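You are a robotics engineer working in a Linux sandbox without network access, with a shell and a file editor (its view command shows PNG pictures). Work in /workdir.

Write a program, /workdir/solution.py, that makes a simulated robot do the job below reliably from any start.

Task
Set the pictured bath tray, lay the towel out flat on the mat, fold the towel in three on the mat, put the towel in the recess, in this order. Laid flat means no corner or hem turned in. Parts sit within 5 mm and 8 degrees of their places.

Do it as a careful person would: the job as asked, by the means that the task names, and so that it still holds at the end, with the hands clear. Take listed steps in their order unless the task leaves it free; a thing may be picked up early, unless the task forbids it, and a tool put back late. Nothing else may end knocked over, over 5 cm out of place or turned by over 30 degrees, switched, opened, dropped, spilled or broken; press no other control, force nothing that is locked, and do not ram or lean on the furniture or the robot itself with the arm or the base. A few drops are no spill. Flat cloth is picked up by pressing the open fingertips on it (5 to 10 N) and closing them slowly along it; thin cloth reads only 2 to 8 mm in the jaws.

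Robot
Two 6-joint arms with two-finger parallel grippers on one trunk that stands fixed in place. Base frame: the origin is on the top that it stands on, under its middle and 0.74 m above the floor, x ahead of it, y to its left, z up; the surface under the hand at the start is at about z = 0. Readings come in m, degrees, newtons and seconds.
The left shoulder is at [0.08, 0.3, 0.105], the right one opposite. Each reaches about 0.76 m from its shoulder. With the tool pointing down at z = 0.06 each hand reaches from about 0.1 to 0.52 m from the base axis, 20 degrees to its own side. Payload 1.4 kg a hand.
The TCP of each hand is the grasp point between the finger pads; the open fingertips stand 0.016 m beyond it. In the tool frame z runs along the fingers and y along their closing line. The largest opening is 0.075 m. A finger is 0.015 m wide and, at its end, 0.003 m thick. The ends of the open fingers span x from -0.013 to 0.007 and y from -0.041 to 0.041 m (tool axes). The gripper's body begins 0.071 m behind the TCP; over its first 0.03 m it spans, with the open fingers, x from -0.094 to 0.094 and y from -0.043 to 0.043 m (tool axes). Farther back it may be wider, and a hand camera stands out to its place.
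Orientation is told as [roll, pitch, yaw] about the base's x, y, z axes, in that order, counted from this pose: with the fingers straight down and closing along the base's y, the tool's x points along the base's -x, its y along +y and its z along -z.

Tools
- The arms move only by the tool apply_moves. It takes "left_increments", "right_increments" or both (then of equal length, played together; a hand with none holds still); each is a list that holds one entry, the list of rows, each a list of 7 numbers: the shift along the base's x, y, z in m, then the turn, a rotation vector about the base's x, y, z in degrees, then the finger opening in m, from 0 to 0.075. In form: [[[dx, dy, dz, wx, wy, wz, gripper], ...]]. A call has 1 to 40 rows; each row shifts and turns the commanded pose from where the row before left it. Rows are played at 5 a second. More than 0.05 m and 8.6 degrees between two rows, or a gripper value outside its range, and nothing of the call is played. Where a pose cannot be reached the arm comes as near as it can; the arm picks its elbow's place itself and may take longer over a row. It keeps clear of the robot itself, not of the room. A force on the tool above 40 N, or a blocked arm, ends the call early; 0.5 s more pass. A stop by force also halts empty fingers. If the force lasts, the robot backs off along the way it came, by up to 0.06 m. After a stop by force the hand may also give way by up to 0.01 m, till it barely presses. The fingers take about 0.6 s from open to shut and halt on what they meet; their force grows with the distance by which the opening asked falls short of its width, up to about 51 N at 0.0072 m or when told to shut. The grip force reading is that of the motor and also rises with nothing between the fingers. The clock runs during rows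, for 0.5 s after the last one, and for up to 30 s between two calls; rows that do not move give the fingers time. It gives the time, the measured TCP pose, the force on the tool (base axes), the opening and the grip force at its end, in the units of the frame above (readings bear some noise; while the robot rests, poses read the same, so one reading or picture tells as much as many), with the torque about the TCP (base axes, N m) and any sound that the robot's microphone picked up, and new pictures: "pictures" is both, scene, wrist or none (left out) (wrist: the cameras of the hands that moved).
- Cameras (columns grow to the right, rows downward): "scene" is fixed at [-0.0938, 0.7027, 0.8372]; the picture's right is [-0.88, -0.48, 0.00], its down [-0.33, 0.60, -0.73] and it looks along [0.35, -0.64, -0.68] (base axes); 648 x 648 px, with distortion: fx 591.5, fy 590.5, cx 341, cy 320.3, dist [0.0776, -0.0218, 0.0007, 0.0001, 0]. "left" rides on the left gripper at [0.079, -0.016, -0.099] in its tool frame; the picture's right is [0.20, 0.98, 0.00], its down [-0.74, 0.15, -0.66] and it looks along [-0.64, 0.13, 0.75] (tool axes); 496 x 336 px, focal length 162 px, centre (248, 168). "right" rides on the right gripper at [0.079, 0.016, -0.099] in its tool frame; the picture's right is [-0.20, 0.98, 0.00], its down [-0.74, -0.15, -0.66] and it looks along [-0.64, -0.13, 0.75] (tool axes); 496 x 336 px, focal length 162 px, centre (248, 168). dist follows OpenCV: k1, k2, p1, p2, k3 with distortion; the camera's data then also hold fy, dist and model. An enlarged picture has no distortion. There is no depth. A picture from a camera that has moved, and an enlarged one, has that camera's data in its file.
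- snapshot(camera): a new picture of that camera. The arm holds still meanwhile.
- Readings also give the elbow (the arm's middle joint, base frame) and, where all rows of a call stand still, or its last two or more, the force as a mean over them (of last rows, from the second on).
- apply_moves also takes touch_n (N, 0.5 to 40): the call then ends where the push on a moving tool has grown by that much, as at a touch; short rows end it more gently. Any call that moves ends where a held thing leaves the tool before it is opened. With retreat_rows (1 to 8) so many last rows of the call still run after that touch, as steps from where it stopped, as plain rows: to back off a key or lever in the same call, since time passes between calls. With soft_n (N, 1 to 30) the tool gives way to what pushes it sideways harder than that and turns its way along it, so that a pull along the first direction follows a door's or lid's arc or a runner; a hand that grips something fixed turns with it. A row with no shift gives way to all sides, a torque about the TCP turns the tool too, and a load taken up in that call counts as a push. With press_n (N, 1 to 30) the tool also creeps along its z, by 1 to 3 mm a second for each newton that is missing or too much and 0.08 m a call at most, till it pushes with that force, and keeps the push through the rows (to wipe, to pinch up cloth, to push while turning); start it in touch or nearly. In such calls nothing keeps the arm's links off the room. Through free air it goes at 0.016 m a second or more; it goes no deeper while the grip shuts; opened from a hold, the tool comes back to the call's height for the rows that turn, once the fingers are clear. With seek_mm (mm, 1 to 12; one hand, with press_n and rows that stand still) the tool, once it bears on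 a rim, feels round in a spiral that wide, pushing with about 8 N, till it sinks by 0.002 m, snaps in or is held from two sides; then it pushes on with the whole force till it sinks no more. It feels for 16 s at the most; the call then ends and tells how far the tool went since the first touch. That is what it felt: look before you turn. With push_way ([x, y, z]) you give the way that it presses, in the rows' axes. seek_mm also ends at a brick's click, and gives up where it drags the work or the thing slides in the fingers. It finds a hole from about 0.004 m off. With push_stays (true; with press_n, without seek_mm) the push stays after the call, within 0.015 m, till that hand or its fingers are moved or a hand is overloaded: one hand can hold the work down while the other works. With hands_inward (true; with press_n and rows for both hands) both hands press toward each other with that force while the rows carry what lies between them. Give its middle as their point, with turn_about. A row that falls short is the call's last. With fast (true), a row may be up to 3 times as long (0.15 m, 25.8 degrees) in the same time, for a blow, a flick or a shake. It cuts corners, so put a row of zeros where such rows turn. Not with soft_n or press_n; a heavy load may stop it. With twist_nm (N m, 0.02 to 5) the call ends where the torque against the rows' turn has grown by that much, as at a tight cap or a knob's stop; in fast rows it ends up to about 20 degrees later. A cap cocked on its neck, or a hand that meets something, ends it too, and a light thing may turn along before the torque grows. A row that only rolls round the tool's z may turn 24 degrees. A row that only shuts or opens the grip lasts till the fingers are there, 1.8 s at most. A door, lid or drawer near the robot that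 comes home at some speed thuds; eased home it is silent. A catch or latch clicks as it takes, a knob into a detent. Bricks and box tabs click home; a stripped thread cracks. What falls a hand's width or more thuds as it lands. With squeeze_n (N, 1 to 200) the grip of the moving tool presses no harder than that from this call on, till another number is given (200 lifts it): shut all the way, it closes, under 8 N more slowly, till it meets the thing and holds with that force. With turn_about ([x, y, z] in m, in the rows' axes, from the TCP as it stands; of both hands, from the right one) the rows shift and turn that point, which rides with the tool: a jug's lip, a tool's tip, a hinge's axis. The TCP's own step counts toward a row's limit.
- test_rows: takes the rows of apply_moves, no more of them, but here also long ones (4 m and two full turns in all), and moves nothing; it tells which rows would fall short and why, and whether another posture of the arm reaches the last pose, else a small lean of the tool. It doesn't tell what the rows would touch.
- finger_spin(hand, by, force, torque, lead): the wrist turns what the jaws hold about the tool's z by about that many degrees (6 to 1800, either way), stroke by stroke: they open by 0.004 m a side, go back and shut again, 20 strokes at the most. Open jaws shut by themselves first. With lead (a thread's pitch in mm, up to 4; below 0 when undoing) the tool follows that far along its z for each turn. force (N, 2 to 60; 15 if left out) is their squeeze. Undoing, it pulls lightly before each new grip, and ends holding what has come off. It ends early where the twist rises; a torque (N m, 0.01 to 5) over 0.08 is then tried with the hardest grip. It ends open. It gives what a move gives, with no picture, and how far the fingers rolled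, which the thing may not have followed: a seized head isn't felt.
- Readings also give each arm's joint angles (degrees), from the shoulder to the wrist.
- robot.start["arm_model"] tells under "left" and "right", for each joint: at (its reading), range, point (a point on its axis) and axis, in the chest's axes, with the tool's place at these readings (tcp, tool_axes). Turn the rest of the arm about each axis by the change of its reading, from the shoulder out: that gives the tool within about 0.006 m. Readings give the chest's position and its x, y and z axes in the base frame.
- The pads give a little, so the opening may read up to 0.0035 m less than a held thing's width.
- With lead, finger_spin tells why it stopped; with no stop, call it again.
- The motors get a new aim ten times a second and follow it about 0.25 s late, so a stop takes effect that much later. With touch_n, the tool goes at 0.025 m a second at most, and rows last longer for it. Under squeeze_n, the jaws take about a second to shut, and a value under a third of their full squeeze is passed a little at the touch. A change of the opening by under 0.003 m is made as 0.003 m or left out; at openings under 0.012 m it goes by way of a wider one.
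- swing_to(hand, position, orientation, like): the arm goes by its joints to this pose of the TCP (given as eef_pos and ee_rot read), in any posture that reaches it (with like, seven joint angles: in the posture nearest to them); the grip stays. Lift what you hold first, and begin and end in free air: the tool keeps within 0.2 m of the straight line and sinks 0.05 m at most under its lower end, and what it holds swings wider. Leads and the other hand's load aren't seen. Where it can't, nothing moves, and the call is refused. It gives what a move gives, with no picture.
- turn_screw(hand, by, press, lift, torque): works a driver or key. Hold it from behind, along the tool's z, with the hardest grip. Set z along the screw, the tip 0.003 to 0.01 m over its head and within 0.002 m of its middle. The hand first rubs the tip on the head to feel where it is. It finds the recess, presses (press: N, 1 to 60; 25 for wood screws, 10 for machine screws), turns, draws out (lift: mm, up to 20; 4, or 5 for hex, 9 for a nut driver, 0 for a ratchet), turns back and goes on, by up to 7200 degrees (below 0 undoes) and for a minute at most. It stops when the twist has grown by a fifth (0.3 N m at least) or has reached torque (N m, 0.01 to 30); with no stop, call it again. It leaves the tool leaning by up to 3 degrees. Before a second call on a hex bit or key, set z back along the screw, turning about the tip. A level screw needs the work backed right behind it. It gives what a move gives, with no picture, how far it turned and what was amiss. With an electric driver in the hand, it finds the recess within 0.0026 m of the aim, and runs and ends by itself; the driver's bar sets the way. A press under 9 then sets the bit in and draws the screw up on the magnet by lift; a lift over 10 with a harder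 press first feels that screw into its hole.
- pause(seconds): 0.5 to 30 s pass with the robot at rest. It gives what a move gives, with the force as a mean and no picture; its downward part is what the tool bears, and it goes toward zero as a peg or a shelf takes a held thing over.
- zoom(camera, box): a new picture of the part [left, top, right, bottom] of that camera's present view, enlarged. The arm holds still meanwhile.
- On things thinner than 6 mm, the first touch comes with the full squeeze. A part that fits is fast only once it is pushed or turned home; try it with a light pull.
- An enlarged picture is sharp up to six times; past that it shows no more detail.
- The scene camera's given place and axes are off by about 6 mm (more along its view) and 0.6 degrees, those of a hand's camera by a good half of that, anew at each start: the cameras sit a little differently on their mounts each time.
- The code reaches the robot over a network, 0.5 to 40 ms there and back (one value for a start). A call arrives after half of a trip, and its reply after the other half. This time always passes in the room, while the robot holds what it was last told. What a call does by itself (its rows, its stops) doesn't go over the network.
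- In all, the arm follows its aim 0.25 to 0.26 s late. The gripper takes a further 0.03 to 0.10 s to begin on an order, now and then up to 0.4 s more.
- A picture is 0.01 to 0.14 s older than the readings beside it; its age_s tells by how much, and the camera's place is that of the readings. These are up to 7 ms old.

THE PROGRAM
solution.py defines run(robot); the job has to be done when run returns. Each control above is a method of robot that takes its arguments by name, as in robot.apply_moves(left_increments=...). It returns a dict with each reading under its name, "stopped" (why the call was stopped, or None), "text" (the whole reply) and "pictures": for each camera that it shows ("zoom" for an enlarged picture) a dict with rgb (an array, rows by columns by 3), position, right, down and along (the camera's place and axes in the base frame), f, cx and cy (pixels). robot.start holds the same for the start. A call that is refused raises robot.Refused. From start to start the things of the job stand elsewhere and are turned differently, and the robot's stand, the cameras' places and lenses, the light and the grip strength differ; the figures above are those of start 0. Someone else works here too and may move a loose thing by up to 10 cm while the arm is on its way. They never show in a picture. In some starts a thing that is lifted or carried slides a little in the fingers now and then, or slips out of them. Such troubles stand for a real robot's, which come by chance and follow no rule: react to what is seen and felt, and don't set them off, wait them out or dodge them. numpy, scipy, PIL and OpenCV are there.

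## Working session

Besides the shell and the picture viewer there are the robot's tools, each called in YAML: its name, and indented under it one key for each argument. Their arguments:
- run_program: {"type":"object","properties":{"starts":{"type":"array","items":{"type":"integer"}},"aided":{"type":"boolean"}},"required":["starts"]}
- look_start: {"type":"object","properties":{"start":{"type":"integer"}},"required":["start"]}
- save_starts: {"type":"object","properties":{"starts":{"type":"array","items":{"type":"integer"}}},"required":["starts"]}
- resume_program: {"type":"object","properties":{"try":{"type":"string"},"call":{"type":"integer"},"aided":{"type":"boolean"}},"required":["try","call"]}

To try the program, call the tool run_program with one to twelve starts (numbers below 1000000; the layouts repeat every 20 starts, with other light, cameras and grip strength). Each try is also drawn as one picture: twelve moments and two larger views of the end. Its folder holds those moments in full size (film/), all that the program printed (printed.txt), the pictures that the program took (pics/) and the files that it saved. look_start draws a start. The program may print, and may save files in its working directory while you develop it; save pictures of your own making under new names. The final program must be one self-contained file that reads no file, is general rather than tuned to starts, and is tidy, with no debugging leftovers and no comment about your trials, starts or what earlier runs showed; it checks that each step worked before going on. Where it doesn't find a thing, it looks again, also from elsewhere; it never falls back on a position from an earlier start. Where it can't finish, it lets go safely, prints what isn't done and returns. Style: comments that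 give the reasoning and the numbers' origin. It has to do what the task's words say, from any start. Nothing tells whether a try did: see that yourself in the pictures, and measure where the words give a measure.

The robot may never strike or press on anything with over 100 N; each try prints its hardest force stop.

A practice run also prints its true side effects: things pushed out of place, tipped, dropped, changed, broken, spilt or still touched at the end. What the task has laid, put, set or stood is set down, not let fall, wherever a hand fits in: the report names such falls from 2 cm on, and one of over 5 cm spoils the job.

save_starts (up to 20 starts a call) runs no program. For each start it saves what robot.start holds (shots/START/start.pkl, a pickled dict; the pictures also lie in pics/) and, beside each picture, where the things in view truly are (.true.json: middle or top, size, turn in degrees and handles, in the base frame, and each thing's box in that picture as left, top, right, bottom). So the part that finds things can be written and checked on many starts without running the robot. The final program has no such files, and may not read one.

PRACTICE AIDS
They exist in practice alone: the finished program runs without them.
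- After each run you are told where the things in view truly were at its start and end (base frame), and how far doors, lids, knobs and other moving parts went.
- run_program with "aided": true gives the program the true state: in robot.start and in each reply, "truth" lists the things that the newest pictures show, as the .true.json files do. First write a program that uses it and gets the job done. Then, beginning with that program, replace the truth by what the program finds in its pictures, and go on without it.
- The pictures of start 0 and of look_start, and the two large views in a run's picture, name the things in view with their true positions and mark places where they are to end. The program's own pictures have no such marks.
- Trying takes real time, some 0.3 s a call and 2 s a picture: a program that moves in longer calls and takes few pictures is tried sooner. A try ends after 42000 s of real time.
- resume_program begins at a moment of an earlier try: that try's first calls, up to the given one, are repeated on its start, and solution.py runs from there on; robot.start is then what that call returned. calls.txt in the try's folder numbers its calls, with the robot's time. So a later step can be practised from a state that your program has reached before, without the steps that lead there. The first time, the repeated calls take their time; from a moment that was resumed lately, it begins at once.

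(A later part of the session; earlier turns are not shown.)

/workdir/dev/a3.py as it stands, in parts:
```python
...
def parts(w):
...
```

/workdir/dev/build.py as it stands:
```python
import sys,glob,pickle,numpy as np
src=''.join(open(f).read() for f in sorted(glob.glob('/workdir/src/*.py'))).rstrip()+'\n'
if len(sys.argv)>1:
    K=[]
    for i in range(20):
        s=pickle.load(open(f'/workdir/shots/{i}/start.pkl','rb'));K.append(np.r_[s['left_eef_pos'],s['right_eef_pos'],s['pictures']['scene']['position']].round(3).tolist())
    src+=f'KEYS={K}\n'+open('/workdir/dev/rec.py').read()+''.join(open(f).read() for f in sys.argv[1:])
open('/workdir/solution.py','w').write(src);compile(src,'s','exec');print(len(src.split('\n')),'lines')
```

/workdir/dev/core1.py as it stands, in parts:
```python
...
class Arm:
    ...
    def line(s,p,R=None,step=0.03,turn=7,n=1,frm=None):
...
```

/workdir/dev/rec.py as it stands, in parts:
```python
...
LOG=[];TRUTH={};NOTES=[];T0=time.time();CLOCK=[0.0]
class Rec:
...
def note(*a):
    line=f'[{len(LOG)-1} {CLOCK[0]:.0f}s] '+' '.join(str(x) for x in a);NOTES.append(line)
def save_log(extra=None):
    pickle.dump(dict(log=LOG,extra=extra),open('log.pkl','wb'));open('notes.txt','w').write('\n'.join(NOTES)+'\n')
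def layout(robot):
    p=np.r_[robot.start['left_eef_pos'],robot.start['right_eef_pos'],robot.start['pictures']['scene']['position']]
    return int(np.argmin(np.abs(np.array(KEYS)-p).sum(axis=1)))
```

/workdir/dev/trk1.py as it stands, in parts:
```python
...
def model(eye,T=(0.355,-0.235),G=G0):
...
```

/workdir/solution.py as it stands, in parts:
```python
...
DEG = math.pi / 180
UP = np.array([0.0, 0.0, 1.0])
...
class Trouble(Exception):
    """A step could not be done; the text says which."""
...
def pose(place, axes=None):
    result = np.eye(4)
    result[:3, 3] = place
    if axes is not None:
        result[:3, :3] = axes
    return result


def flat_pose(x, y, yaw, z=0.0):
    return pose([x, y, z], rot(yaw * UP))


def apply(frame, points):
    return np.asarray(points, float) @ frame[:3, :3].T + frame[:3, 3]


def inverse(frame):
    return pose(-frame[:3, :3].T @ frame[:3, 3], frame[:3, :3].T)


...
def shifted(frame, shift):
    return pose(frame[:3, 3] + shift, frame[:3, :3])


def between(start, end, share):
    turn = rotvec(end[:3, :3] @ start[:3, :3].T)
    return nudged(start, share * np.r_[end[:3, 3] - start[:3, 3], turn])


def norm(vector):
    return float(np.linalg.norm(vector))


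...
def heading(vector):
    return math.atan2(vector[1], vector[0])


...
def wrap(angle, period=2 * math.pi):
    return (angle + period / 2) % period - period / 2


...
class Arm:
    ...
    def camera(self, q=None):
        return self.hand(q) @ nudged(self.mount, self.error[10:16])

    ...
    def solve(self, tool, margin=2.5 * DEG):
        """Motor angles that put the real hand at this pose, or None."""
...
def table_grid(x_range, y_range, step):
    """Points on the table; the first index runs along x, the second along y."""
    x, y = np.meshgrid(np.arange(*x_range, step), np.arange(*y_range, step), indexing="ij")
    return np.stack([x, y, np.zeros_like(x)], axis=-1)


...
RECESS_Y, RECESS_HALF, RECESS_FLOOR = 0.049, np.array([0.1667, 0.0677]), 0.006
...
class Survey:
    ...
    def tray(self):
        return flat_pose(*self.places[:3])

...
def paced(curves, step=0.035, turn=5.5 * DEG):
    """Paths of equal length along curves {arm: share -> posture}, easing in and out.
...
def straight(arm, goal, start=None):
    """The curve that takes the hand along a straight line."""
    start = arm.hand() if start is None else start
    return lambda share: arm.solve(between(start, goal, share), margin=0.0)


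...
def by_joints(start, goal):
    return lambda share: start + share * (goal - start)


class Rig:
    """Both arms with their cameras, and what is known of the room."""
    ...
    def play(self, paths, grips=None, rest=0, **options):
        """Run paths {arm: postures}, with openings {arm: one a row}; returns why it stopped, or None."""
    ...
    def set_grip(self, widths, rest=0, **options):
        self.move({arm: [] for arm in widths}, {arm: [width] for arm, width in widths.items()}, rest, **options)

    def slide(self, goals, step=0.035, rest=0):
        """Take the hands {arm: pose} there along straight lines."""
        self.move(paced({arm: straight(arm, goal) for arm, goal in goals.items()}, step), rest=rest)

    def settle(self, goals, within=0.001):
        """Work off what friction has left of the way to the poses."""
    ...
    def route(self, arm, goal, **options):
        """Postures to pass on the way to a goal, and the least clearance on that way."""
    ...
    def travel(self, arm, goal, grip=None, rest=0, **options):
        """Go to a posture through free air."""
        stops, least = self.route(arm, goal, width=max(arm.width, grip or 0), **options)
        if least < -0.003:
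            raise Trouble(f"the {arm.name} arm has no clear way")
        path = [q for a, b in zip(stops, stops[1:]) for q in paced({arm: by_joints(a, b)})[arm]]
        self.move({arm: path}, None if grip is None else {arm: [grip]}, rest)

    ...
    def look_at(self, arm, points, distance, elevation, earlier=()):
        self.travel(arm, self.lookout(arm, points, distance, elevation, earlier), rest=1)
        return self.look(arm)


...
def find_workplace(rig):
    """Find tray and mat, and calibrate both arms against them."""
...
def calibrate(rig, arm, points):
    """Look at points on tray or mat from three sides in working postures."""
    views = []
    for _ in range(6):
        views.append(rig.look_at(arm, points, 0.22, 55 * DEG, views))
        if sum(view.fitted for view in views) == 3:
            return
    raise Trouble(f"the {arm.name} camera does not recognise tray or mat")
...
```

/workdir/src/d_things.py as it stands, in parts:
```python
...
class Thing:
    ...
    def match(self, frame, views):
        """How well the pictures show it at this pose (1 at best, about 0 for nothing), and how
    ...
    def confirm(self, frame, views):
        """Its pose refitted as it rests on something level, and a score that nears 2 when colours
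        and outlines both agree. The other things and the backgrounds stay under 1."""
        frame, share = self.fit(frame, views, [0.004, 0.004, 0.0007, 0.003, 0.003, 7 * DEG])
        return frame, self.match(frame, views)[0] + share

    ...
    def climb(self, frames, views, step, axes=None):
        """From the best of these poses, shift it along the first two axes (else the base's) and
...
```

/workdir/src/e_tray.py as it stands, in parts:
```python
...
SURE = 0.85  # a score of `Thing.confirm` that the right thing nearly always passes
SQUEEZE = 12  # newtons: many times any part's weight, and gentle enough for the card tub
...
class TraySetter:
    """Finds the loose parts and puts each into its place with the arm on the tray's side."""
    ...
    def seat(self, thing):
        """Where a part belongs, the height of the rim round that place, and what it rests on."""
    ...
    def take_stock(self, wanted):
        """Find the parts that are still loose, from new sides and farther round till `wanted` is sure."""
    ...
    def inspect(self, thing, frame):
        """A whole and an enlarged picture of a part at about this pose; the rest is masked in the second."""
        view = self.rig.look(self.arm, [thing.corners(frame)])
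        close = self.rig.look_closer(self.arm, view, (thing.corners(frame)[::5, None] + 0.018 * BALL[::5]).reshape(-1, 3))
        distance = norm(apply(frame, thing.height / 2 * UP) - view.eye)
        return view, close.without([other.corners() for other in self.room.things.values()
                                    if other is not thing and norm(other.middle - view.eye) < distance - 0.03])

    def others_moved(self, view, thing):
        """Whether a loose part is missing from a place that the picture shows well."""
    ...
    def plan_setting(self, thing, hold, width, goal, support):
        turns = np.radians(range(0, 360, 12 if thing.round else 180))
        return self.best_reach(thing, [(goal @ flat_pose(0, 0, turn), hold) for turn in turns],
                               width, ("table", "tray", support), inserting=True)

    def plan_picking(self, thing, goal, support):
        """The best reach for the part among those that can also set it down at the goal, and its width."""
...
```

```bash
cd /workdir; cat >> src/e_tray.py <<'E'

    # -- doing

    def pick(self, thing, goal, support):
        """Take a part, after a last look from above it. Returns the hold, or None if it was not there."""
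        rig, arm = self.rig, self.arm
        for _ in range(3):
            reach, width = self.plan_picking(thing, goal, support)
            if reach is None:
                raise Trouble(f"the {thing.name} is out of reach")
            note('pick plan', thing.name, round(reach.cost, 1), 'tilt', round(math.asin(-reach.tool[2, 0]) / DEG), reach.opening)
            rig.travel(arm, arm.solve(reach.hover), reach.opening, rest=1)
            view, close = self.inspect(thing, thing.frame)
            frame, score = thing.confirm(thing.climb([thing.frame], [close], 0.003)[0], [close])
            note('last look', view.fitted, round(score, 2), err(rig, thing, frame))
            if score < 0.8 * SURE or self.others_moved(view, thing):
                return None
            change, thing.frame = frame @ inverse(thing.frame), frame
            if thing.round and frame[2, 2] > 0.9:  # its turn means nothing
                change = pose(frame[:3, 3] - (inverse(change) @ frame)[:3, 3])
            tool, hover = change @ reach.tool, change @ reach.hover
            if norm(tool[:3, 3] - reach.tool[:3, 3]) < 0.012:
                break
        # The picture tells where the hand truly is; the moves are made relative to that.
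        local = arm.camera() @ inverse(view.frame)
        tool, hover = local @ tool, local @ hover
        rig.slide({arm: between(hover, tool, 0.25)})
        rig.slide({arm: tool}, step=0.018)
        rig.settle({arm: tool}, 0.0015)
        rig.set_grip({arm: 0.0}, rest=2, squeeze_n=SQUEEZE)
        held = inverse(arm.hand()) @ local @ thing.frame
        note('gripped', arm.width, width, err(rig, thing, thing.frame))
        del self.room.things[thing.name]
        lifted = between(tool, hover, min(1.0, 0.04 / (hover[2, 3] - tool[2, 3])))
        if abs(arm.width - width) < 0.006:
            rig.play(paced({arm: straight(arm, lifted)}, 0.02))
        if abs(arm.width - width) < 0.006:
            return held, width
        self.let_go(reach.opening, hover)
        return None

    def let_go(self, opening, hover):
        self.rig.set_grip({self.arm: opening}, rest=1)
        self.rig.slide({self.arm: hover}, step=0.022)

    def measure_held(self, thing, held, width):
        """The part's pose in the hand, and what turns a true pose into one for the arm's model."""
        arm = self.arm
        if abs(arm.width - width) > 0.006:
            return None, None
        view, close = self.inspect(thing, arm.hand() @ held)
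        local = arm.camera() @ inverse(view.frame)
        hand = inverse(local) @ arm.hand()
        # Between flat pads it can only slide along them and turn about the closing line.
        axes = hand[:3, :3][:, [0, 2, 1]]
        frame = thing.climb([hand @ held], [close], 0.003, axes)[0]
        frame, share = thing.fit(frame, [close], [0.003, 0.003, 0.0015, 1.5 * DEG, 1.5 * DEG, 4 * DEG], axes)
        score = share + thing.match(frame, [close])[0]
        note('held', view.fitted, round(score, 2), 'slid', ((inverse(hand) @ frame - held)[:3, 3] * 1000).round(1),
             'at', (frame[:3, 3] * 1000).round(1), err(self.rig, thing, frame))
        if score < 0.6 * SURE:
            return held, local
        thing.frame = frame
        return inverse(hand) @ frame, local

    def set_down(self, thing, held, width, goal, rim, support):
        """Carry the held part to its place and lower it in. Returns whether it was let go there."""
        rig, arm = self.rig, self.arm
        depth = rim - goal[2, 3]
        reach = None
        for _ in range(4):
            held, local = self.measure_held(thing, held, width)
            if held is None:
                return False
            off = reach and reach.tool @ held @ inverse(goal)
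            if reach is None or norm(apply(off, goal[:3, 3]) - goal[:3, 3]) > 0.008 or off[2, 2] < math.cos(6 * DEG):
                reach = self.plan_setting(thing, inverse(held), width, goal, support)
                if reach is None:
                    raise Trouble(f"the place of the {thing.name} is out of reach")
                turn = heading((inverse(goal) @ reach.tool @ held)[:3, 0])
                goal = goal @ flat_pose(0, 0, turn if thing.round else math.pi * round(turn / math.pi))
                stops, _ = rig.route(arm, arm.solve(shifted(reach.tool, (depth + 0.014) * UP)),
                                     load=[apply(held, thing.skin)], near=("table",))
                rig.play({arm: [q for a, b in zip(stops, stops[1:]) for q in paced({arm: by_joints(a, b)}, 0.028)[arm]]}, rest=1)
                continue
            tool = local @ goal @ inverse(held)
            rig.slide({arm: shifted(tool, (depth + 0.004) * UP)}, step=0.01)
            rig.settle({arm: shifted(tool, (depth + 0.004) * UP)}, 0.0007)
            held, local = self.measure_held(thing, held, width)
            if held is None:
                return False
            tool = local @ goal @ inverse(held)
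            note('over', (thing.frame[:3, 3] - goal[:3, 3]) * 1000)
            rig.settle({arm: shifted(tool, (depth + 0.003) * UP)}, 0.0012)
            rig.play(paced({arm: straight(arm, shifted(tool, -0.002 * UP))}, 0.006), rest=1)
            held, local = self.measure_held(thing, held, width)
            if held is None:
                return False
            note('in', (thing.frame[:3, 3] - goal[:3, 3]) * 1000, LOG[-3][2].get('right_ft_force'))
            if thing.frame[2, 3] > rim - 0.3 * depth:
                rig.play({arm: []}, rest=3, press_n=8, seek_mm=4, push_way=[0, 0, -1])
                note('seek', LOG[-1][2]['text'][:300])
                held, local = self.measure_held(thing, held, width)
            self.let_go(reach.opening, shifted(arm.hand(), reach.hover[:3, 3] - reach.tool[:3, 3]))
            return True
        raise Trouble(f"the {thing.name} keeps sliding in the fingers")

    def check(self, thing, goal):
        """Whether the part now sits in its place."""
        _, close = self.inspect(thing, goal)
        frame, share = thing.fit(goal, [close], [0.0015, 0.0015, 0.004, 2 * DEG, 2 * DEG, 3 * DEG])
        score = share + thing.match(frame, [close])[0]
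        note('CHECK', thing.name, round(score, 2), ((frame[:3, 3] - goal[:3, 3]) * 1000).round(1), err(self.rig, thing, frame), TRUTH[NAMES[thing.name]])
        thing.frame = frame
        self.room.things[thing.name] = thing
        return score > 0.6 * SURE and norm(frame[:3, 3] - goal[:3, 3]) < 0.008

    def put(self, thing):
        for attempt in range(4):
            if attempt or thing.name not in self.room.things:
                self.take_stock(thing)
            goal, rim, support = self.seat(thing)
            picked = self.pick(thing, goal, support)
            if picked and self.set_down(thing, *picked, goal, rim, support) and self.check(thing, goal):
                self.placed.append(thing.name)
                return
        raise Trouble(f"the {thing.name} could not be put in its place")
E
cat >> dev/rec.py <<'E'
NAMES={'mouthwash':'mouthwash bottle','lotion':'lotion bottle','bath oil':'bath oil bottle','tub':'cotton bud tub','lid':'tub lid','dish':'soap dish','soap':'soap bar'}
def to_survey(rig):
    rec=TRUTH['recess'];return rig.survey.tray@inverse(flat_pose(rec['top'][0],rec['top'][1],(rec['yaw']+90)*DEG)@pose([0,-RECESS_Y,0]))
def err(rig,thing,frame):
    t=TRUTH.get(NAMES[thing.name])
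    if not t or 'recess' not in TRUTH: return '?'
    e=(apply(frame,thing.height/2*UP)-apply(to_survey(rig),t['centre']))*1000
    return f"err({e[0]:.0f},{e[1]:.0f},{e[2]:.0f}) tilt {math.acos(min(1,frame[2,2]))/DEG:.0f}/{t['tilt']}"+('' if thing.round else f" yaw {wrap(heading(frame[:3,0])-heading(to_survey(rig)[:3,0])-t['yaw']*DEG,math.pi)/DEG:.0f}")+(f" old{len(LOG)-1-t['seen']}" if len(LOG)-1-t['seen']>2 else '')
E
cat > dev/e5.py <<'E'
def run(robot):
    lay=layout(robot);robot=Rec(robot);note(lay)
    try:
        rig=Rig(robot);L,R=rig.arms
        find_workplace(rig)
        calibrate(rig,R,apply(rig.survey.tray,table_grid((-.15,.16),(-.1,.11),.1).reshape(-1,3)))
        ts=TraySetter(rig)
        for th in ts.parts.values(): ts.put(th)
        rig.look_at(R,apply(rig.survey.tray,table_grid((-.15,.16),(-.1,.11),.1).reshape(-1,3)),.25,60*DEG)
        print('done',round(CLOCK[0]))
    except Exception: note(traceback.format_exc());print(traceback.format_exc()[-150:])
    save_log()
E
python3 dev/build.py dev/e5.py; python3 -m pyflakes solution.py 2>&1 | head
```

```text
1688 lines
python3.13: No module named pyflakes
```

run_program:
  starts: [0,1,3,5,6,11]
  aided: true

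```text
start 0: the program ran to its end; ended at 154 s after 101 calls; force stops 0; side effects: none; picture: runs/009_start0/film.png
truly, at the start (base frame, m): bath oil bottle middle [0.486, -0.422, 0.044], turned 71.0 degrees; lotion bottle middle [0.479, -0.539, 0.044], turned 110.0 degrees; mouthwash bottle middle [0.41, -0.431, 0.044], turned 14.0 degrees; cotton bud tub middle [0.387, -0.51, 0.038], turned 107.0 degrees; tub lid middle [0.23, -0.553, 0.009], turned -86.0 degrees; soap dish middle [0.301, -0.441, 0.009], turned -3.0 degrees; soap bar middle [0.212, -0.411, 0.011], turned -128.0 degrees; towel middle [0.372, 0.429, 0.024], its own corners [[0.447, 0.475, 0.004], [0.431, 0.344, 0.003], [0.263, 0.344, 0.003], [0.409, 0.511, 0.007]], 26% lying open; mat top [0.36, 0.085, 0.0], turned -90.0 degrees; recess top [0.355, -0.186, 0.006], turned -90.0 degrees; shampoo miniature middle [0.339, -0.614, 0.039], turned -44.0 degrees; soap carton middle [0.22, -0.684, 0.01], turned -87.0 degrees; comb carton middle [0.284, -0.66, 0.009], turned -84.0 degrees; face wipes pack middle [0.23, -0.8, 0.009], turned -90.0 degrees; toothbrush carton middle [0.402, -0.702, 0.01], turned -75.0 degrees; toothbrush carton middle [0.358, -0.785, 0.01], turned -80.0 degrees
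truly, at the end (base frame, m): bath oil bottle middle [0.486, -0.422, 0.044], turned 71.0 degrees; lotion bottle middle [0.453, -0.307, 0.05], turned 115.0 degrees; mouthwash bottle middle [0.502, -0.307, 0.054], turned 12.0 degrees; cotton bud tub middle [0.387, -0.51, 0.038], turned 107.0 degrees; tub lid middle [0.23, -0.553, 0.009], turned -86.0 degrees; soap dish middle [0.301, -0.441, 0.009], turned -3.0 degrees; soap bar middle [0.212, -0.411, 0.011], turned -128.0 degrees; towel middle [0.372, 0.429, 0.024], its own corners [[0.447, 0.475, 0.004], [0.431, 0.344, 0.003], [0.263, 0.344, 0.003], [0.409, 0.511, 0.007]], 26% lying open; mat top [0.36, 0.085, 0.0], turned -90.0 degrees; recess top [0.355, -0.186, 0.006], turned -90.0 degrees; soap carton middle [0.22, -0.684, 0.01], turned -87.0 degrees; shampoo miniature middle [0.339, -0.614, 0.039], turned -44.0 degrees; comb carton middle [0.284, -0.66, 0.009], turned -84.0 degrees; face wipes pack middle [0.23, -0.8, 0.009], turned -90.0 degrees; shampoo miniature middle [0.307, -0.835, 0.039], turned -90.0 degrees; toothbrush carton middle [0.402, -0.702, 0.01], turned -75.0 degrees
truly, parts that move: light switch rocker turns from -7 (shut) to 7 (open) degrees: 7 at the start, 7 to 7 on the way, 7 at the end
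^^^
  File "solution.py", line 1436, in take_stock
    raise Trouble(f"the {wanted.name} was not found")
<run_path>.Trouble: the lotion was not found

start 1: the program ran to its end; ended at 98 s after 61 calls; force stops 0; side effects: none; picture: runs/009_start1/film.png
truly, at the start (base frame, m): bath oil bottle middle [0.354, -0.358, 0.044], turned 57.0 degrees; lotion bottle middle [0.591, -0.419, 0.044], turned -64.0 degrees; mouthwash bottle middle [0.384, -0.487, 0.044], turned 164.0 degrees; cotton bud tub middle [0.447, -0.372, 0.038], turned 171.0 degrees; tub lid middle [0.179, -0.414, 0.009], turned -162.0 degrees; soap dish middle [0.271, -0.385, 0.009], turned 175.0 degrees; soap bar middle [0.32, -0.477, 0.011], turned -73.0 degrees; towel middle [0.35, 0.502, 0.019], its own corners [[0.442, 0.561, 0.003], [0.433, 0.423, 0.003], [0.281, 0.374, 0.003], [0.317, 0.636, 0.003]], 36% lying open; recess top [0.305, -0.136, 0.006], turned -90.0 degrees; shampoo miniature middle [0.289, -0.564, 0.039], turned -44.0 degrees; comb carton middle [0.234, -0.61, 0.009], turned -84.0 degrees; soap carton middle [0.17, -0.634, 0.01], turned -87.0 degrees; toothbrush carton middle [0.352, -0.652, 0.01], turned -75.0 degrees; face wipes pack middle [0.435, -0.582, 0.009], turned 0.0 degrees; face wipes pack middle [0.18, -0.75, 0.009], turned -90.0 degrees; toothbrush carton middle [0.308, -0.735, 0.01], turned -80.0 degrees
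truly, at the end (base frame, m): bath oil bottle middle [0.354, -0.358, 0.044], turned 57.0 degrees; lotion bottle middle [0.591, -0.419, 0.044], turned -64.0 degrees; mouthwash bottle middle [0.47, -0.26, 0.044], turned -121.0 degrees; cotton bud tub middle [0.447, -0.372, 0.038], turned 171.0 degrees; tub lid middle [0.179, -0.414, 0.009], turned -162.0 degrees; soap dish middle [0.271, -0.385, 0.009], turned 175.0 degrees; soap bar middle [0.32, -0.477, 0.011], turned -73.0 degrees; towel middle [0.35, 0.502, 0.019], its own corners [[0.442, 0.561, 0.003], [0.433, 0.423, 0.003], [0.281, 0.374, 0.003], [0.317, 0.636, 0.003]], 36% lying open; mat top [0.31, 0.135, 0.0], turned -90.0 degrees; recess top [0.305, -0.136, 0.006], turned -90.0 degrees; bath tray middle [0.305, -0.185, 0.012], turned -90.0 degrees; bath tray leaflet middle [0.587, -0.15, 0.133], turned -90.0 degrees; light switch rocker middle [0.685, 0.25, 0.403], turned to 7.0 degrees (shut -7.0, open 7.0); shampoo miniature middle [0.289, -0.564, 0.039], turned -44.0 degrees; face wipes pack middle [0.435, -0.582, 0.009], turned 0.0 degrees
truly, parts that move: light switch rocker turns from -7 (shut) to 7 (open) degrees: 7 at the start, 7 to 7 on the way, 7 at the end
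rt)
  File "solution.py", line 1524, in pick
    raise Trouble(f"the {thing.name} is out of reach")
<run_path>.Trouble: the mouthwash is out of reach

start 3: the program ran to its end; ended at 149 s after 95 calls; force stops 0; side effects: none; picture: runs/009_start3/film.png
truly, at the start (base frame, m): bath oil bottle middle [0.49, -0.45, 0.044], turned -169.0 degrees; lotion bottle middle [0.627, -0.465, 0.044], turned -156.0 degrees; mouthwash bottle middle [0.116, -0.522, 0.044], turned -79.0 degrees; cotton bud tub middle [0.194, -0.531, 0.038], turned 162.0 degrees; tub lid middle [0.394, -0.462, 0.009], turned 99.0 degrees; soap dish middle [0.308, -0.427, 0.009], turned -6.0 degrees; soap bar middle [0.208, -0.444, 0.011], turned 166.0 degrees; towel middle [0.345, 0.466, 0.018], its own corners [[0.457, 0.513, 0.003], [0.428, 0.39, 0.003], [0.256, 0.335, 0.003], [0.328, 0.598, 0.003]], 40% lying open; mat top [0.36, 0.085, 0.0], turned -90.0 degrees; recess top [0.355, -0.186, 0.006], turned -90.0 degrees; shampoo miniature middle [0.339, -0.614, 0.039], turned -44.0 degrees; comb carton middle [0.284, -0.66, 0.009], turned -84.0 degrees; soap carton middle [0.22, -0.684, 0.01], turned -87.0 degrees; bath tray middle [0.355, -0.235, 0.012], turned -90.0 degrees; toothbrush carton middle [0.402, -0.702, 0.01], turned -75.0 degrees; face wipes pack middle [0.485, -0.632, 0.009], turned 0.0 degrees
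truly, at the end (base frame, m): bath oil bottle middle [0.49, -0.45, 0.044], turned -169.0 degrees; lotion bottle middle [0.444, -0.308, 0.055], turned 179.0 degrees; mouthwash bottle middle [0.49, -0.308, 0.052], turned 12.0 degrees; cotton bud tub middle [0.194, -0.531, 0.038], turned 162.0 degrees; tub lid middle [0.394, -0.462, 0.009], turned 99.0 degrees; soap dish middle [0.308, -0.427, 0.009], turned -6.0 degrees; soap bar middle [0.208, -0.444, 0.011], turned 166.0 degrees; towel middle [0.345, 0.466, 0.018], its own corners [[0.457, 0.513, 0.003], [0.428, 0.39, 0.003], [0.256, 0.335, 0.003], [0.328, 0.598, 0.003]], 40% lying open; mat top [0.36, 0.085, 0.0], turned -90.0 degrees; recess top [0.355, -0.186, 0.006], turned -90.0 degrees; shampoo miniature middle [0.339, -0.614, 0.039], turned -44.0 degrees; comb carton middle [0.284, -0.66, 0.009], turned -84.0 degrees; soap carton middle [0.22, -0.684, 0.01], turned -87.0 degrees; toothbrush carton middle [0.402, -0.702, 0.01], turned -75.0 degrees; face wipes pack middle [0.485, -0.632, 0.009], turned 0.0 degrees; toothbrush carton middle [0.358, -0.785, 0.01], turned -80.0 degrees
truly, parts that move: light switch rocker turns from -7 (shut) to 7 (open) degrees: 7 at the start, 7 to 7 on the way, 7 at the end
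^^^
  File "solution.py", line 1436, in take_stock
    raise Trouble(f"the {wanted.name} was not found")
<run_path>.Trouble: the lotion was not found

start 5: the program ran to its end; ended at 142 s after 90 calls; force stops 0; side effects: none; picture: runs/009_start5/film.png
truly, at the start (base frame, m): bath oil bottle middle [0.273, -0.487, 0.044], turned 130.0 degrees; lotion bottle middle [0.5, -0.556, 0.044], turned 78.0 degrees; mouthwash bottle middle [0.329, -0.446, 0.044], turned 24.0 degrees; cotton bud tub middle [0.297, -0.554, 0.038], turned 79.0 degrees; tub lid middle [0.166, -0.52, 0.009], turned 162.0 degrees; soap dish middle [0.422, -0.479, 0.009], turned 112.0 degrees; soap bar middle [0.24, -0.41, 0.011], turned 92.0 degrees; towel middle [0.473, 0.364, 0.024], its own corners [[0.559, 0.435, 0.003], [0.565, 0.324, 0.003], [0.464, 0.245, 0.01], [0.448, 0.457, 0.003]], 26% lying open; mat top [0.36, 0.085, 0.0], turned -90.0 degrees; recess top [0.355, -0.186, 0.006], turned -90.0 degrees; soap carton middle [0.22, -0.684, 0.01], turned -87.0 degrees; comb carton middle [0.284, -0.66, 0.009], turned -84.0 degrees; shampoo miniature middle [0.339, -0.614, 0.039], turned -44.0 degrees; face wipes pack middle [0.23, -0.8, 0.009], turned -90.0 degrees; toothbrush carton middle [0.402, -0.702, 0.01], turned -75.0 degrees; toothbrush carton middle [0.358, -0.785, 0.01], turned -80.0 degrees
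truly, at the end (base frame, m): bath oil bottle middle [0.273, -0.487, 0.044], turned 130.0 degrees; lotion bottle middle [0.452, -0.306, 0.051], turned 101.0 degrees; mouthwash bottle middle [0.5, -0.305, 0.054], turned 23.0 degrees; cotton bud tub middle [0.297, -0.554, 0.038], turned 79.0 degrees; tub lid middle [0.166, -0.52, 0.009], turned 162.0 degrees; soap dish middle [0.422, -0.479, 0.009], turned 112.0 degrees; soap bar middle [0.24, -0.41, 0.011], turned 92.0 degrees; towel middle [0.473, 0.364, 0.024], its own corners [[0.559, 0.435, 0.003], [0.565, 0.324, 0.003], [0.464, 0.245, 0.01], [0.448, 0.457, 0.003]], 26% lying open; mat top [0.36, 0.085, 0.0], turned -90.0 degrees; recess top [0.355, -0.186, 0.006], turned -90.0 degrees; shampoo miniature middle [0.339, -0.614, 0.039], turned -44.0 degrees; comb carton middle [0.284, -0.66, 0.009], turned -84.0 degrees; soap carton middle [0.22, -0.684, 0.01], turned -87.0 degrees; bath tray middle [0.355, -0.235, 0.012], turned -90.0 degrees; toothbrush carton middle [0.402, -0.702, 0.01], turned -75.0 degrees; face wipes pack middle [0.485, -0.632, 0.009], turned 0.0 degrees
^^^
  File "solution.py", line 1436, in take_stock
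    raise Trouble(f"the {wanted.name} was not found")
<run_path>.Trouble: the lotion was not found

start 6: the program ran to its end; ended at 30 s after 17 calls; force stops 0; side effects: none; picture: runs/009_start6/film.png
truly, at the start (base frame, m): bath oil bottle middle [0.28, -0.549, 0.044], turned -137.0 degrees; lotion bottle middle [0.644, -0.483, 0.044], turned -55.0 degrees; mouthwash bottle middle [0.104, -0.517, 0.044], turned 13.0 degrees; cotton bud tub middle [0.496, -0.438, 0.038], turned -152.0 degrees; tub lid middle [0.362, -0.542, 0.009], turned 125.0 degrees; soap dish middle [0.284, -0.425, 0.009], turned -72.0 degrees; soap bar middle [0.133, -0.581, 0.011], turned -14.0 degrees; towel middle [0.433, 0.442, 0.02], its own corners [[0.53, 0.502, 0.003], [0.497, 0.379, 0.003], [0.433, 0.298, 0.026], [0.422, 0.555, 0.003]], 31% lying open; mat top [0.36, 0.085, 0.0], turned -90.0 degrees; recess top [0.355, -0.186, 0.006], turned -90.0 degrees; shampoo miniature middle [0.339, -0.614, 0.039], turned -44.0 degrees; comb carton middle [0.284, -0.66, 0.009], turned -84.0 degrees; soap carton middle [0.22, -0.684, 0.01], turned -87.0 degrees; toothbrush carton middle [0.402, -0.702, 0.01], turned -75.0 degrees; bath tray middle [0.355, -0.235, 0.012], turned -90.0 degrees; face wipes pack middle [0.485, -0.632, 0.009], turned 0.0 degrees
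truly, at the end (base frame, m): bath oil bottle middle [0.28, -0.549, 0.044], turned -137.0 degrees; lotion bottle middle [0.644, -0.483, 0.044], turned -55.0 degrees; mouthwash bottle middle [0.104, -0.517, 0.044], turned 13.0 degrees; cotton bud tub middle [0.496, -0.438, 0.038], turned -152.0 degrees; tub lid middle [0.362, -0.542, 0.009], turned 125.0 degrees; soap dish middle [0.284, -0.425, 0.009], turned -72.0 degrees; soap bar middle [0.133, -0.581, 0.011], turned -14.0 degrees; towel middle [0.433, 0.442, 0.02], its own corners [[0.53, 0.502, 0.003], [0.497, 0.379, 0.003], [0.433, 0.298, 0.026], [0.422, 0.555, 0.003]], 31% lying open; mat top [0.36, 0.085, 0.0], turned -90.0 degrees; recess top [0.355, -0.186, 0.006], turned -90.0 degrees; soap carton middle [0.22, -0.684, 0.01], turned -87.0 degrees; comb carton middle [0.284, -0.66, 0.009], turned -84.0 degrees; shampoo miniature middle [0.339, -0.614, 0.039], turned -44.0 degrees; light switch rocker middle [0.735, 0.2, 0.403], turned to 7.0 degrees (shut -7.0, open 7.0); face wipes pack middle [0.23, -0.8, 0.009], turned -90.0 degrees
truly, parts that move: light switch rocker turns from -7 (shut) to 7 (open) degrees: 7 at the start, 7 to 7 on the way, 7 at the end
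rt)
  File "solution.py", line 1524, in pick
    raise Trouble(f"the {thing.name} is out of reach")
<run_path>.Trouble: the mouthwash is out of reach

start 11: the program ran to its end; ended at 345 s after 241 calls; force stops 0; side effects: none; picture: runs/009_start11/film.png
truly, at the start (base frame, m): bath oil bottle middle [0.463, -0.45, 0.044], turned -81.0 degrees; lotion bottle middle [0.648, -0.463, 0.044], turned 20.0 degrees; mouthwash bottle middle [0.342, -0.411, 0.044], turned 135.0 degrees; cotton bud tub middle [0.442, -0.514, 0.038], turned -151.0 degrees; tub lid middle [0.107, -0.478, 0.009], turned -172.0 degrees; soap dish middle [0.215, -0.416, 0.009], turned -163.0 degrees; soap bar middle [0.316, -0.488, 0.011], turned 150.0 degrees; towel middle [0.394, 0.435, 0.017], its own corners [[0.519, 0.463, 0.003], [0.472, 0.355, 0.003], [0.308, 0.306, 0.003], [0.377, 0.567, 0.003]], 39% lying open; mat top [0.36, 0.085, 0.0], turned -90.0 degrees; recess top [0.355, -0.186, 0.006], turned -90.0 degrees; shampoo miniature middle [0.339, -0.614, 0.039], turned -44.0 degrees; comb carton middle [0.284, -0.66, 0.009], turned -84.0 degrees; soap carton middle [0.22, -0.684, 0.01], turned -87.0 degrees; bath tray middle [0.355, -0.235, 0.012], turned -90.0 degrees; toothbrush carton middle [0.402, -0.702, 0.01], turned -75.0 degrees; face wipes pack middle [0.485, -0.632, 0.009], turned 0.0 degrees
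truly, at the end (base frame, m): bath oil bottle middle [0.368, -0.308, 0.052], turned -118.0 degrees; lotion bottle middle [0.429, -0.307, 0.052], turned 15.0 degrees; mouthwash bottle middle [0.49, -0.306, 0.052], turned 161.0 degrees; cotton bud tub middle [0.296, -0.307, 0.05], turned -125.0 degrees; tub lid middle [0.296, -0.307, 0.087], turned -62.0 degrees; soap dish middle [0.215, -0.416, 0.009], turned -163.0 degrees; soap bar middle [0.316, -0.488, 0.011], turned 150.0 degrees; towel middle [0.394, 0.435, 0.017], its own corners [[0.519, 0.463, 0.003], [0.472, 0.355, 0.003], [0.308, 0.306, 0.003], [0.377, 0.567, 0.003]], 39% lying open; mat top [0.36, 0.085, 0.0], turned -90.0 degrees; recess top [0.355, -0.186, 0.006], turned -90.0 degrees; soap carton middle [0.22, -0.684, 0.01], turned -87.0 degrees; comb carton middle [0.284, -0.66, 0.009], turned -84.0 degrees; face wipes pack middle [0.23, -0.8, 0.009], turned -90.0 degrees; shampoo miniature middle [0.339, -0.614, 0.039], turned -44.0 degrees; toothbrush carton middle [0.358, -0.785, 0.01], turned -80.0 degrees; toothbrush carton middle [0.402, -0.702, 0.01], turned -75.0 degrees
truly, parts that move: light switch rocker turns from -7 (shut) to 7 (open) degrees: 7 at the start, 7 to 7 on the way, 7 at the end
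y", line 1641, in put
    raise Trouble(f"the {thing.name} could not be put in its place")
<run_path>.Trouble: the dish could not be put in its place
```

```bash
cd /workdir; for s in 0 11; do grep -v '^  ' runs/009_start$s/notes.txt | cut -c1-230 | head -90; done
```

```text
[0 0s] 0
[17 33s] stock 3 lid 1.42 err(2,-1,1) tilt 0/0
[17 33s] stock 3 mouthwash 1.04 err(2,0,1) tilt 0/0
[17 33s] stock 3 bath oil 1.16 err(1,-0,0) tilt 0/0
[17 33s] stock 3 tub 0.97 err(2,-0,1) tilt 0/0
[17 33s] stock 3 lotion 1.05 err(1,-1,-0) tilt 0/0
[17 33s] stock 3 soap 1.31 err(1,-1,-0) tilt 0/0 yaw 1
[17 33s] stock 3 dish 1.57 err(2,-1,0) tilt 0/0 yaw -0
[17 33s] pick plan mouthwash 0.1 tilt 14 0.06
[20 40s] last look True 1.48 err(-0,0,1) tilt 0/0
[26 48s] gripped 0.0289 0.03 err(-0,-3,1) tilt 0/0
[29 50s] held True 1.4 slid [-0.6  0.1 -0.8] at [ 405.6 -435.6   42.2] err(-0,-0,1) tilt 3/0
[32 52s] held True 1.25 slid [ 0.5 -0.  -0.2] at [ 481.7 -311.6   44.7] err(-1,0,1) tilt 1/2
[38 56s] held True 1.36 slid [ 0.   0.1 -0.2] at [ 482.5 -312.6   25.4] err(-2,0,1) tilt 0/3
[38 56s] over [-0.233  0.937 19.435]
[44 61s] held True 0.8 slid [-4.4  0.2 -2. ] at [ 485.2 -312.8   12.4] err(-2,0,3) tilt 6/2
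[44 61s] in [2.477 0.802 6.376] [1.0, 0.1, 5.5]
[48 64s] CHECK mouthwash 1.21 [-2.4  0.9  1.9] err(0,0,-0) tilt 1/0 {'name': 'mouthwash bottle', 'centre': [0.49, -0.307, 0.052], 'size': [0.03, 0.03, 0.088], 'yaw': 12.0, 'tilt': 0, 'foot_top_z': [0.008, 0.096], 'seen': 48}
[48 64s] pick plan lotion 0.1 tilt 21 0.06
[51 68s] last look False 1.72 err(0,-2,1) tilt 0/0
[57 76s] gripped 0.0292 0.03 err(-1,-3,1) tilt 0/0
[60 78s] held False 1.39 slid [ 0.7  2.  -1.4] at [ 474.3 -550.5   47.8] err(-0,-3,2) tilt 1/2
[63 83s] held True 0.77 slid [-24.5   2.4   6.8] at [ 439.6 -307.7   33. ] err(11,2,-0) tilt 17/1
[66 85s] held True 0.69 slid [ 1.8 -1.4  2.8] at [ 423.6 -313.9   40.1] err(7,1,-6) tilt 4/17
[72 89s] held True 1.01 slid [17.8 -0.5 -1.8] at [ 401.6 -312.8   28.4] err(2,-1,-7) tilt 18/22
[72 89s] over [-18.656  -0.144  22.393]
[78 95s] held True 1.43 slid [ 13.7  -0.3 -13.3] at [ 414.1 -313.4   22.2] err(-2,0,0) tilt 11/17
[78 95s] in [-6.217 -0.74  16.201] [0.7, 0.5, 6.8]
[79 101s] seek time_s: 100.8
left_eef_pos: [0.3292, 0.132, 0.3498]
left_ee_rot: [-27.0, 31.7, 82.7]
left_ft_force: [0.3, 0.3, 0.2]
left_mean force: [0.42, 0.15, 0.5]
left_ft_torque: [0.01, -0.01, -0.02]
left_gripper_width: 0.0751
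left_grasp_force: 0.0
left_joint angles: [11.8, -10.7, 0.0, 77.9, 79.9, 64.5, 110.0]

[81 101s] held True 0.65 slid [ 2.9  1.5 -1.2] at [ 436.8 -311.8    4.2] err(1,0,-4) tilt 11/46
[85 104s] CHECK lotion 0.17 [-1.5 -0.8  3.2] err(-24,1,3) tilt 3/47 {'name': 'lotion bottle', 'centre': [0.453, -0.307, 0.05], 'size': [0.03, 0.03, 0.088], 'yaw': 115.0, 'tilt': 47, 'foot_top_z': [0.005, 0.096], 'seen': 85}
[91 116s] stock 3 lid 1.59 err(-0,-1,0) tilt 0/0
[91 116s] stock 3 bath oil 1.18 err(-0,-0,0) tilt 0/0
[91 116s] stock 3 tub 0.81 err(0,-0,0) tilt 0/0
[91 116s] stock 3 lotion 0.81 err(134,-120,-6) tilt 0/47
[91 116s] stock 3 soap 1.54 err(-0,-1,-0) tilt 0/0 yaw -0
[91 116s] stock 3 dish 1.51 err(-1,-1,-0) tilt 0/0 yaw 0
[93 121s] stock 4 lid 1.59 err(-0,-1,0) tilt 0/0
[93 121s] stock 4 bath oil 1.16 err(-0,-0,0) tilt 0/0
[93 121s] stock 4 tub 0.92 err(1,-0,0) tilt 0/0
[93 121s] stock 4 lotion 0.49 err(-309,-322,-35) tilt 90/47
[93 121s] stock 4 soap 1.59 err(-0,-1,-0) tilt 0/0 yaw 0
[93 121s] stock 4 dish 1.5 err(-1,-1,-0) tilt 0/0 yaw 0
[95 128s] stock 5 lid 1.56 err(-0,-1,0) tilt 0/0
[95 128s] stock 5 bath oil 1.15 err(-0,-1,0) tilt 0/0
[95 128s] stock 5 tub 0.49 err(168,203,24) tilt 0/0
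[95 128s] stock 5 lotion 0.53 err(91,-29,-11) tilt 90/47
[95 128s] stock 5 soap 1.6 err(-0,-1,-0) tilt 0/0 yaw -0
[95 128s] stock 5 dish 1.46 err(-1,-1,-0) tilt 0/0 yaw 1
[97 138s] stock 6 lid 1.49 err(0,-1,-0) tilt 0/0
[97 138s] stock 6 bath oil 1.14 err(1,-0,0) tilt 0/0
[97 138s] stock 6 tub 1.02 err(1,-0,0) tilt 0/0
[97 138s] stock 6 lotion 0.5 err(91,-28,-11) tilt 90/47
[97 138s] stock 6 soap 1.65 err(0,-1,-1) tilt 0/0 yaw 0
[97 138s] stock 6 dish 1.5 err(0,-1,-0) tilt 0/0 yaw 1
[99 148s] stock 7 lid 1.57 err(0,-1,0) tilt 0/0
[99 148s] stock 7 bath oil 1.16 err(1,-1,0) tilt 0/0
[99 148s] stock 7 tub 0.99 err(0,-1,0) tilt 0/0
[99 148s] stock 7 lotion 0.73 err(-416,288,-6) tilt 0/47
[99 148s] stock 7 soap 1.69 err(-0,-1,-1) tilt 0/0 yaw -0
[99 148s] stock 7 dish 1.43 err(-1,-1,-0) tilt 0/0 yaw 2
[101 154s] stock 8 lid 1.6 err(0,-1,-0) tilt 0/0
[101 154s] stock 8 bath oil 1.17 err(0,-0,0) tilt 0/0
[101 154s] stock 8 tub 0.96 err(1,-1,0) tilt 0/0
[101 154s] stock 8 lotion 0.71 err(-416,289,-6) tilt 0/47
[101 154s] stock 8 soap 1.5 err(-0,-0,-1) tilt 0/0 yaw -0
[101 154s] stock 8 dish 1.32 err(-0,-0,-0) tilt 0/0 yaw -1
[101 154s] Traceback (most recent call last):
<run_path>.Trouble: the lotion was not found

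[0 0s] 11
[17 37s] stock 3 lid 1.79 err(-0,-1,0) tilt 0/0
[17 37s] stock 3 mouthwash 1.03 err(1,0,0) tilt 0/0
[17 37s] stock 3 bath oil 1.3 err(0,0,0) tilt 0/0
[17 37s] stock 3 tub 1.08 err(0,-0,0) tilt 0/0
[17 37s] stock 3 lotion 1.19 err(1,-0,-0) tilt 0/0
[17 37s] stock 3 soap 1.61 err(1,-0,-1) tilt 0/0 yaw 0
[17 37s] stock 3 dish 1.52 err(-0,0,1) tilt 0/0 yaw 0
[17 37s] pick plan mouthwash 0.0 tilt 14 0.06
[20 43s] last look True 1.4 err(0,-0,0) tilt 0/0
[26 51s] gripped 0.029 0.03 err(0,-0,0) tilt 0/0
[29 53s] held True 1.36 slid [-0.5 -0.5 -2.3] at [ 343.6 -416.6   41.7] err(-1,1,2) tilt 4/1
[32 56s] held True 1.2 slid [ 0.2  0.  -0.5] at [ 485.1 -310.3   42.6] err(-1,0,2) tilt 1/2
[36 58s] held True 1.21 slid [-0.1  0.1 -0.1] at [ 485.9 -309.4   27.9] err(-2,1,2) tilt 0/3
[36 58s] over [-0.708  0.508 21.908]
[39 60s] held True 0.91 slid [-8.   0.  -0.5] at [ 492.5 -309.4   11.9] err(-1,1,2) tilt 9/3
[39 60s] in [5.953 0.498 5.929] [0.6, -0.3, 6.7]
[43 63s] CHECK mouthwash 1.15 [-3.1  0.1  2.3] err(-0,-0,0) tilt 1/0 {'name': 'mouthwash bottle', 'centre': [0.49, -0.306, 0.052], 'size': [0.03, 0.03, 0.088], 'yaw': 160.0, 'tilt': 0, 'foot_top_z': [0.008, 0.096], 'seen': 43}
[43 63s] pick plan lotion 0.2 tilt 49 0.06
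[46 70s] last look False 1.24 err(-4,-2,0) tilt 0/0
[52 78s] gripped 0.029 0.03 err(-4,-3,0) tilt 0/0
[55 80s] held False 1.62 slid [-0.4  0.3 -0.8] at [ 643.5 -472.1   44.4] err(-1,-3,2) tilt 2/1
[58 86s] held True 1.07 slid [ 0.9 -1.1  5.2] at [ 425.  -308.4   41.8] err(1,-0,-1) tilt 8/3
[61 90s] held True 1.19 slid [2.4 0.3 1.1] at [ 422.6 -309.2   35.3] err(-1,-0,0) tilt 1/6
[67 94s] held True 1.22 slid [ 0.3  0.4 -0.2] at [ 425.5 -309.4   28.8] err(-1,0,-0) tilt 0/5
[67 94s] over [ 1.894  0.17  22.849]
[73 98s] held True 1.06 slid [-3.8  0.4  2.7] at [ 431.1 -308.8    9.7] err(1,-0,1) tilt 4/6
[73 98s] in [7.443 0.777 3.69 ] [-1.4, -0.1, 5.6]
[77 101s] CHECK lotion 1.0 [-0.2 -0.   3.3] err(1,0,1) tilt 0/0 {'name': 'lotion bottle', 'centre': [0.428, -0.307, 0.052], 'size': [0.03, 0.03, 0.088], 'yaw': 15.0, 'tilt': 0, 'foot_top_z': [0.008, 0.096], 'seen': 77}
[77 101s] pick plan bath oil 0.2 tilt 21 0.06
[80 107s] last look True 1.53 err(-0,0,-0) tilt 0/0
[86 116s] gripped 0.029 0.03 err(1,-2,-0) tilt 0/0
[89 118s] held True 1.35 slid [-2.8  2.2  0.9] at [ 463.  -452.9   42.1] err(1,1,-2) tilt 3/1
[92 122s] held True 1.31 slid [ 0.9 -0.1 -2.2] at [ 356.4 -308.7   43.1] err(-1,-0,0) tilt 1/2
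[96 124s] held True 1.09 slid [ 1.3  0.6 -3.9] at [ 359.7 -307.2   31.1] err(-3,-0,3) tilt 1/2
[96 124s] over [-1.696  1.674 25.095]
[102 129s] held True 0.89 slid [-6.6 -0.  -6.7] at [ 363.  -309.7   20.6] err(-9,1,10) tilt 13/3
[102 129s] in [ 1.62  -0.802 14.582] [-0.5, 0.2, 10.4]
[103 146s] seek time_s: 145.6
left_eef_pos: [0.3285, 0.1317, 0.3628]
left_ee_rot: [-29.6, 31.9, 81.5]
left_ft_force: [-0.5, -0.1, 0.1]
left_mean force: [0.22, -0.01, -0.01]
left_ft_torque: [0.05, 0.0, -0.01]
left_gripper_width: 0.0749
left_grasp_force: 0.0
left_joint angles: [12.1, -11.0, 0.0, 75.8, 80.0, 64.7, 110
[105 146s] held True 0.9 slid [ 0.5 -0.1 -0.3] at [ 363.9 -310.1   20.4] err(-11,1,11) tilt 15/2
[109 148s] CHECK bath oil 1.2 [-1.3 -1.1  3. ] err(-2,0,1) tilt 1/0 {'name': 'bath oil bottle', 'centre': [0.368, -0.308, 0.052], 'size': [0.03, 0.03, 0.088], 'yaw': -118.0, 'tilt': 0, 'foot_top_z': [0.008, 0.096], 'seen': 109}
[109 148s] pick plan tub 0.0 tilt 14 0.07
[112 153s] last look False 1.61 err(-2,-2,1) tilt 0/0
[118 162s] gripped 0.0392 0.04 err(-1,-0,1) tilt 0/0
[121 163s] held False 1.44 slid [-1.1  0.7  0.1] at [ 443.  -529.4   47. ] err(-1,-4,1) tilt 4/2
[124 169s] held True 0.73 slid [ 1.5  0.2 -3.9] at [ 283.5 -306.1   37.5] err(-2,-1,2) tilt 2/4
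[130 173s] held True 0.85 slid [ 0.2  0.  -0.9] at [ 291.7 -307.3   29.7] err(-3,1,4) tilt 1/2
[130 173s] over [ 0.51   0.983 23.652]
[136 178s] held True 0.5 slid [-6.7 -1.7  2.1] at [ 293.7 -310.3   14.5] err(1,-2,2) tilt 4/0
[136 178s] in [ 0.51   0.983 23.652] [-0.7, 0.1, 14.0]
[137 195s] seek time_s: 194.7
left_eef_pos: [0.3276, 0.1316, 0.3629]
left_ee_rot: [-29.6, 32.0, 81.5]
left_ft_force: [0.2, -0.2, -0.8]
left_mean force: [0.23, -0.04, 0.09]
left_ft_torque: [0.0, -0.05, -0.02]
left_gripper_width: 0.0749
left_grasp_force: 0.0
left_joint angles: [12.1, -11.0, 0.0, 75.8, 80.0, 64.6, 110
[139 195s] held True 0.49 slid [-7.9 -1.9 -2.2] at [ 296.1 -310.9   15.8] err(2,-2,4) tilt 6/0
[143 198s] CHECK tub 0.84 [-0.1 -0.1  7.4] err(0,0,1) tilt 1/0 {'name': 'cotton bud tub', 'centre': [0.296, -0.307, 0.05], 'size': [0.04, 0.04, 0.076], 'yaw': -125.0, 'tilt': 0, 'foot_top_z': [0.012, 0.089], 'seen': 143}
[143 198s] pick plan lid 0.0 tilt 7 0.07100000000000001
[146 203s] last look False 0.07 err(61,-8,0) tilt 0/0
[152 213s] stock 3 lid 1.71 err(-1,-1,1) tilt 0/0
[152 213s] stock 3 soap 1.53 err(-1,-0,-1) tilt 0/0 yaw 0
[152 213s] stock 3 dish 1.62 err(-1,-0,1) tilt 0/0 yaw -1
[152 213s] pick plan lid 0.0 tilt 7 0.07100000000000001
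[155 217s] last look False 1.98 err(-2,-0,1) tilt 0/0
[161 226s] gripped 0.0403 0.041 err(-1,-0,1) tilt 0/0
[164 227s] held False 1.99 slid [-1.  -0.8  0.3] at [  36.9 -473.    36.6] err(-0,-1,1) tilt 2/0
[167 233s] held True 1.97 slid [ 0.1 -0.  -0.1] at [ 290.6 -307.9  102.1] err(0,-0,-1) tilt 1/2
[173 237s] held True 1.97 slid [ 0. -0. -0.] at [ 291.3 -306.9   93.4] err(-0,-0,-1) tilt 0/1
[173 237s] over [ 0.292  1.523 16.074]
[178 241s] held True 1.94 slid [-0.2  0.  -0.3] at [ 289.8 -308.4   77.3] err(0,-1,-1) tilt 1/1
[178 241s] in [-1.283 -0.072 -0.086] [0.4, 0.2, 3.9]
[182 244s] CHECK lid 1.97 [-0.1 -0.7  0.7] err(1,-0,0) tilt 0/0 {'name': 'tub lid', 'centre': [0.296, -0.307, 0.087], 'size': [0.041, 0.041, 0.018], 'yaw': -62.0, 'tilt': 0, 'foot_top_z': [0.078, 0.096], 'seen': 182}
[182 244s] pick plan dish 0.5 tilt -35 0.075
[185 253s] last look True 1.37 err(-2,1,-1) tilt 0/0 yaw -0
[191 262s] gripped 0.0 0.05 err(-2,1,-1) tilt 0/0 yaw -0
[199 273s] stock 3 soap 1.62 err(-1,-0,-1) tilt 0/0 yaw 1
[199 273s] stock 3 dish 1.52 err(-1,0,0) tilt 0/0 yaw -1
[199 273s] pick plan dish 0.6 tilt -35 0.075
```

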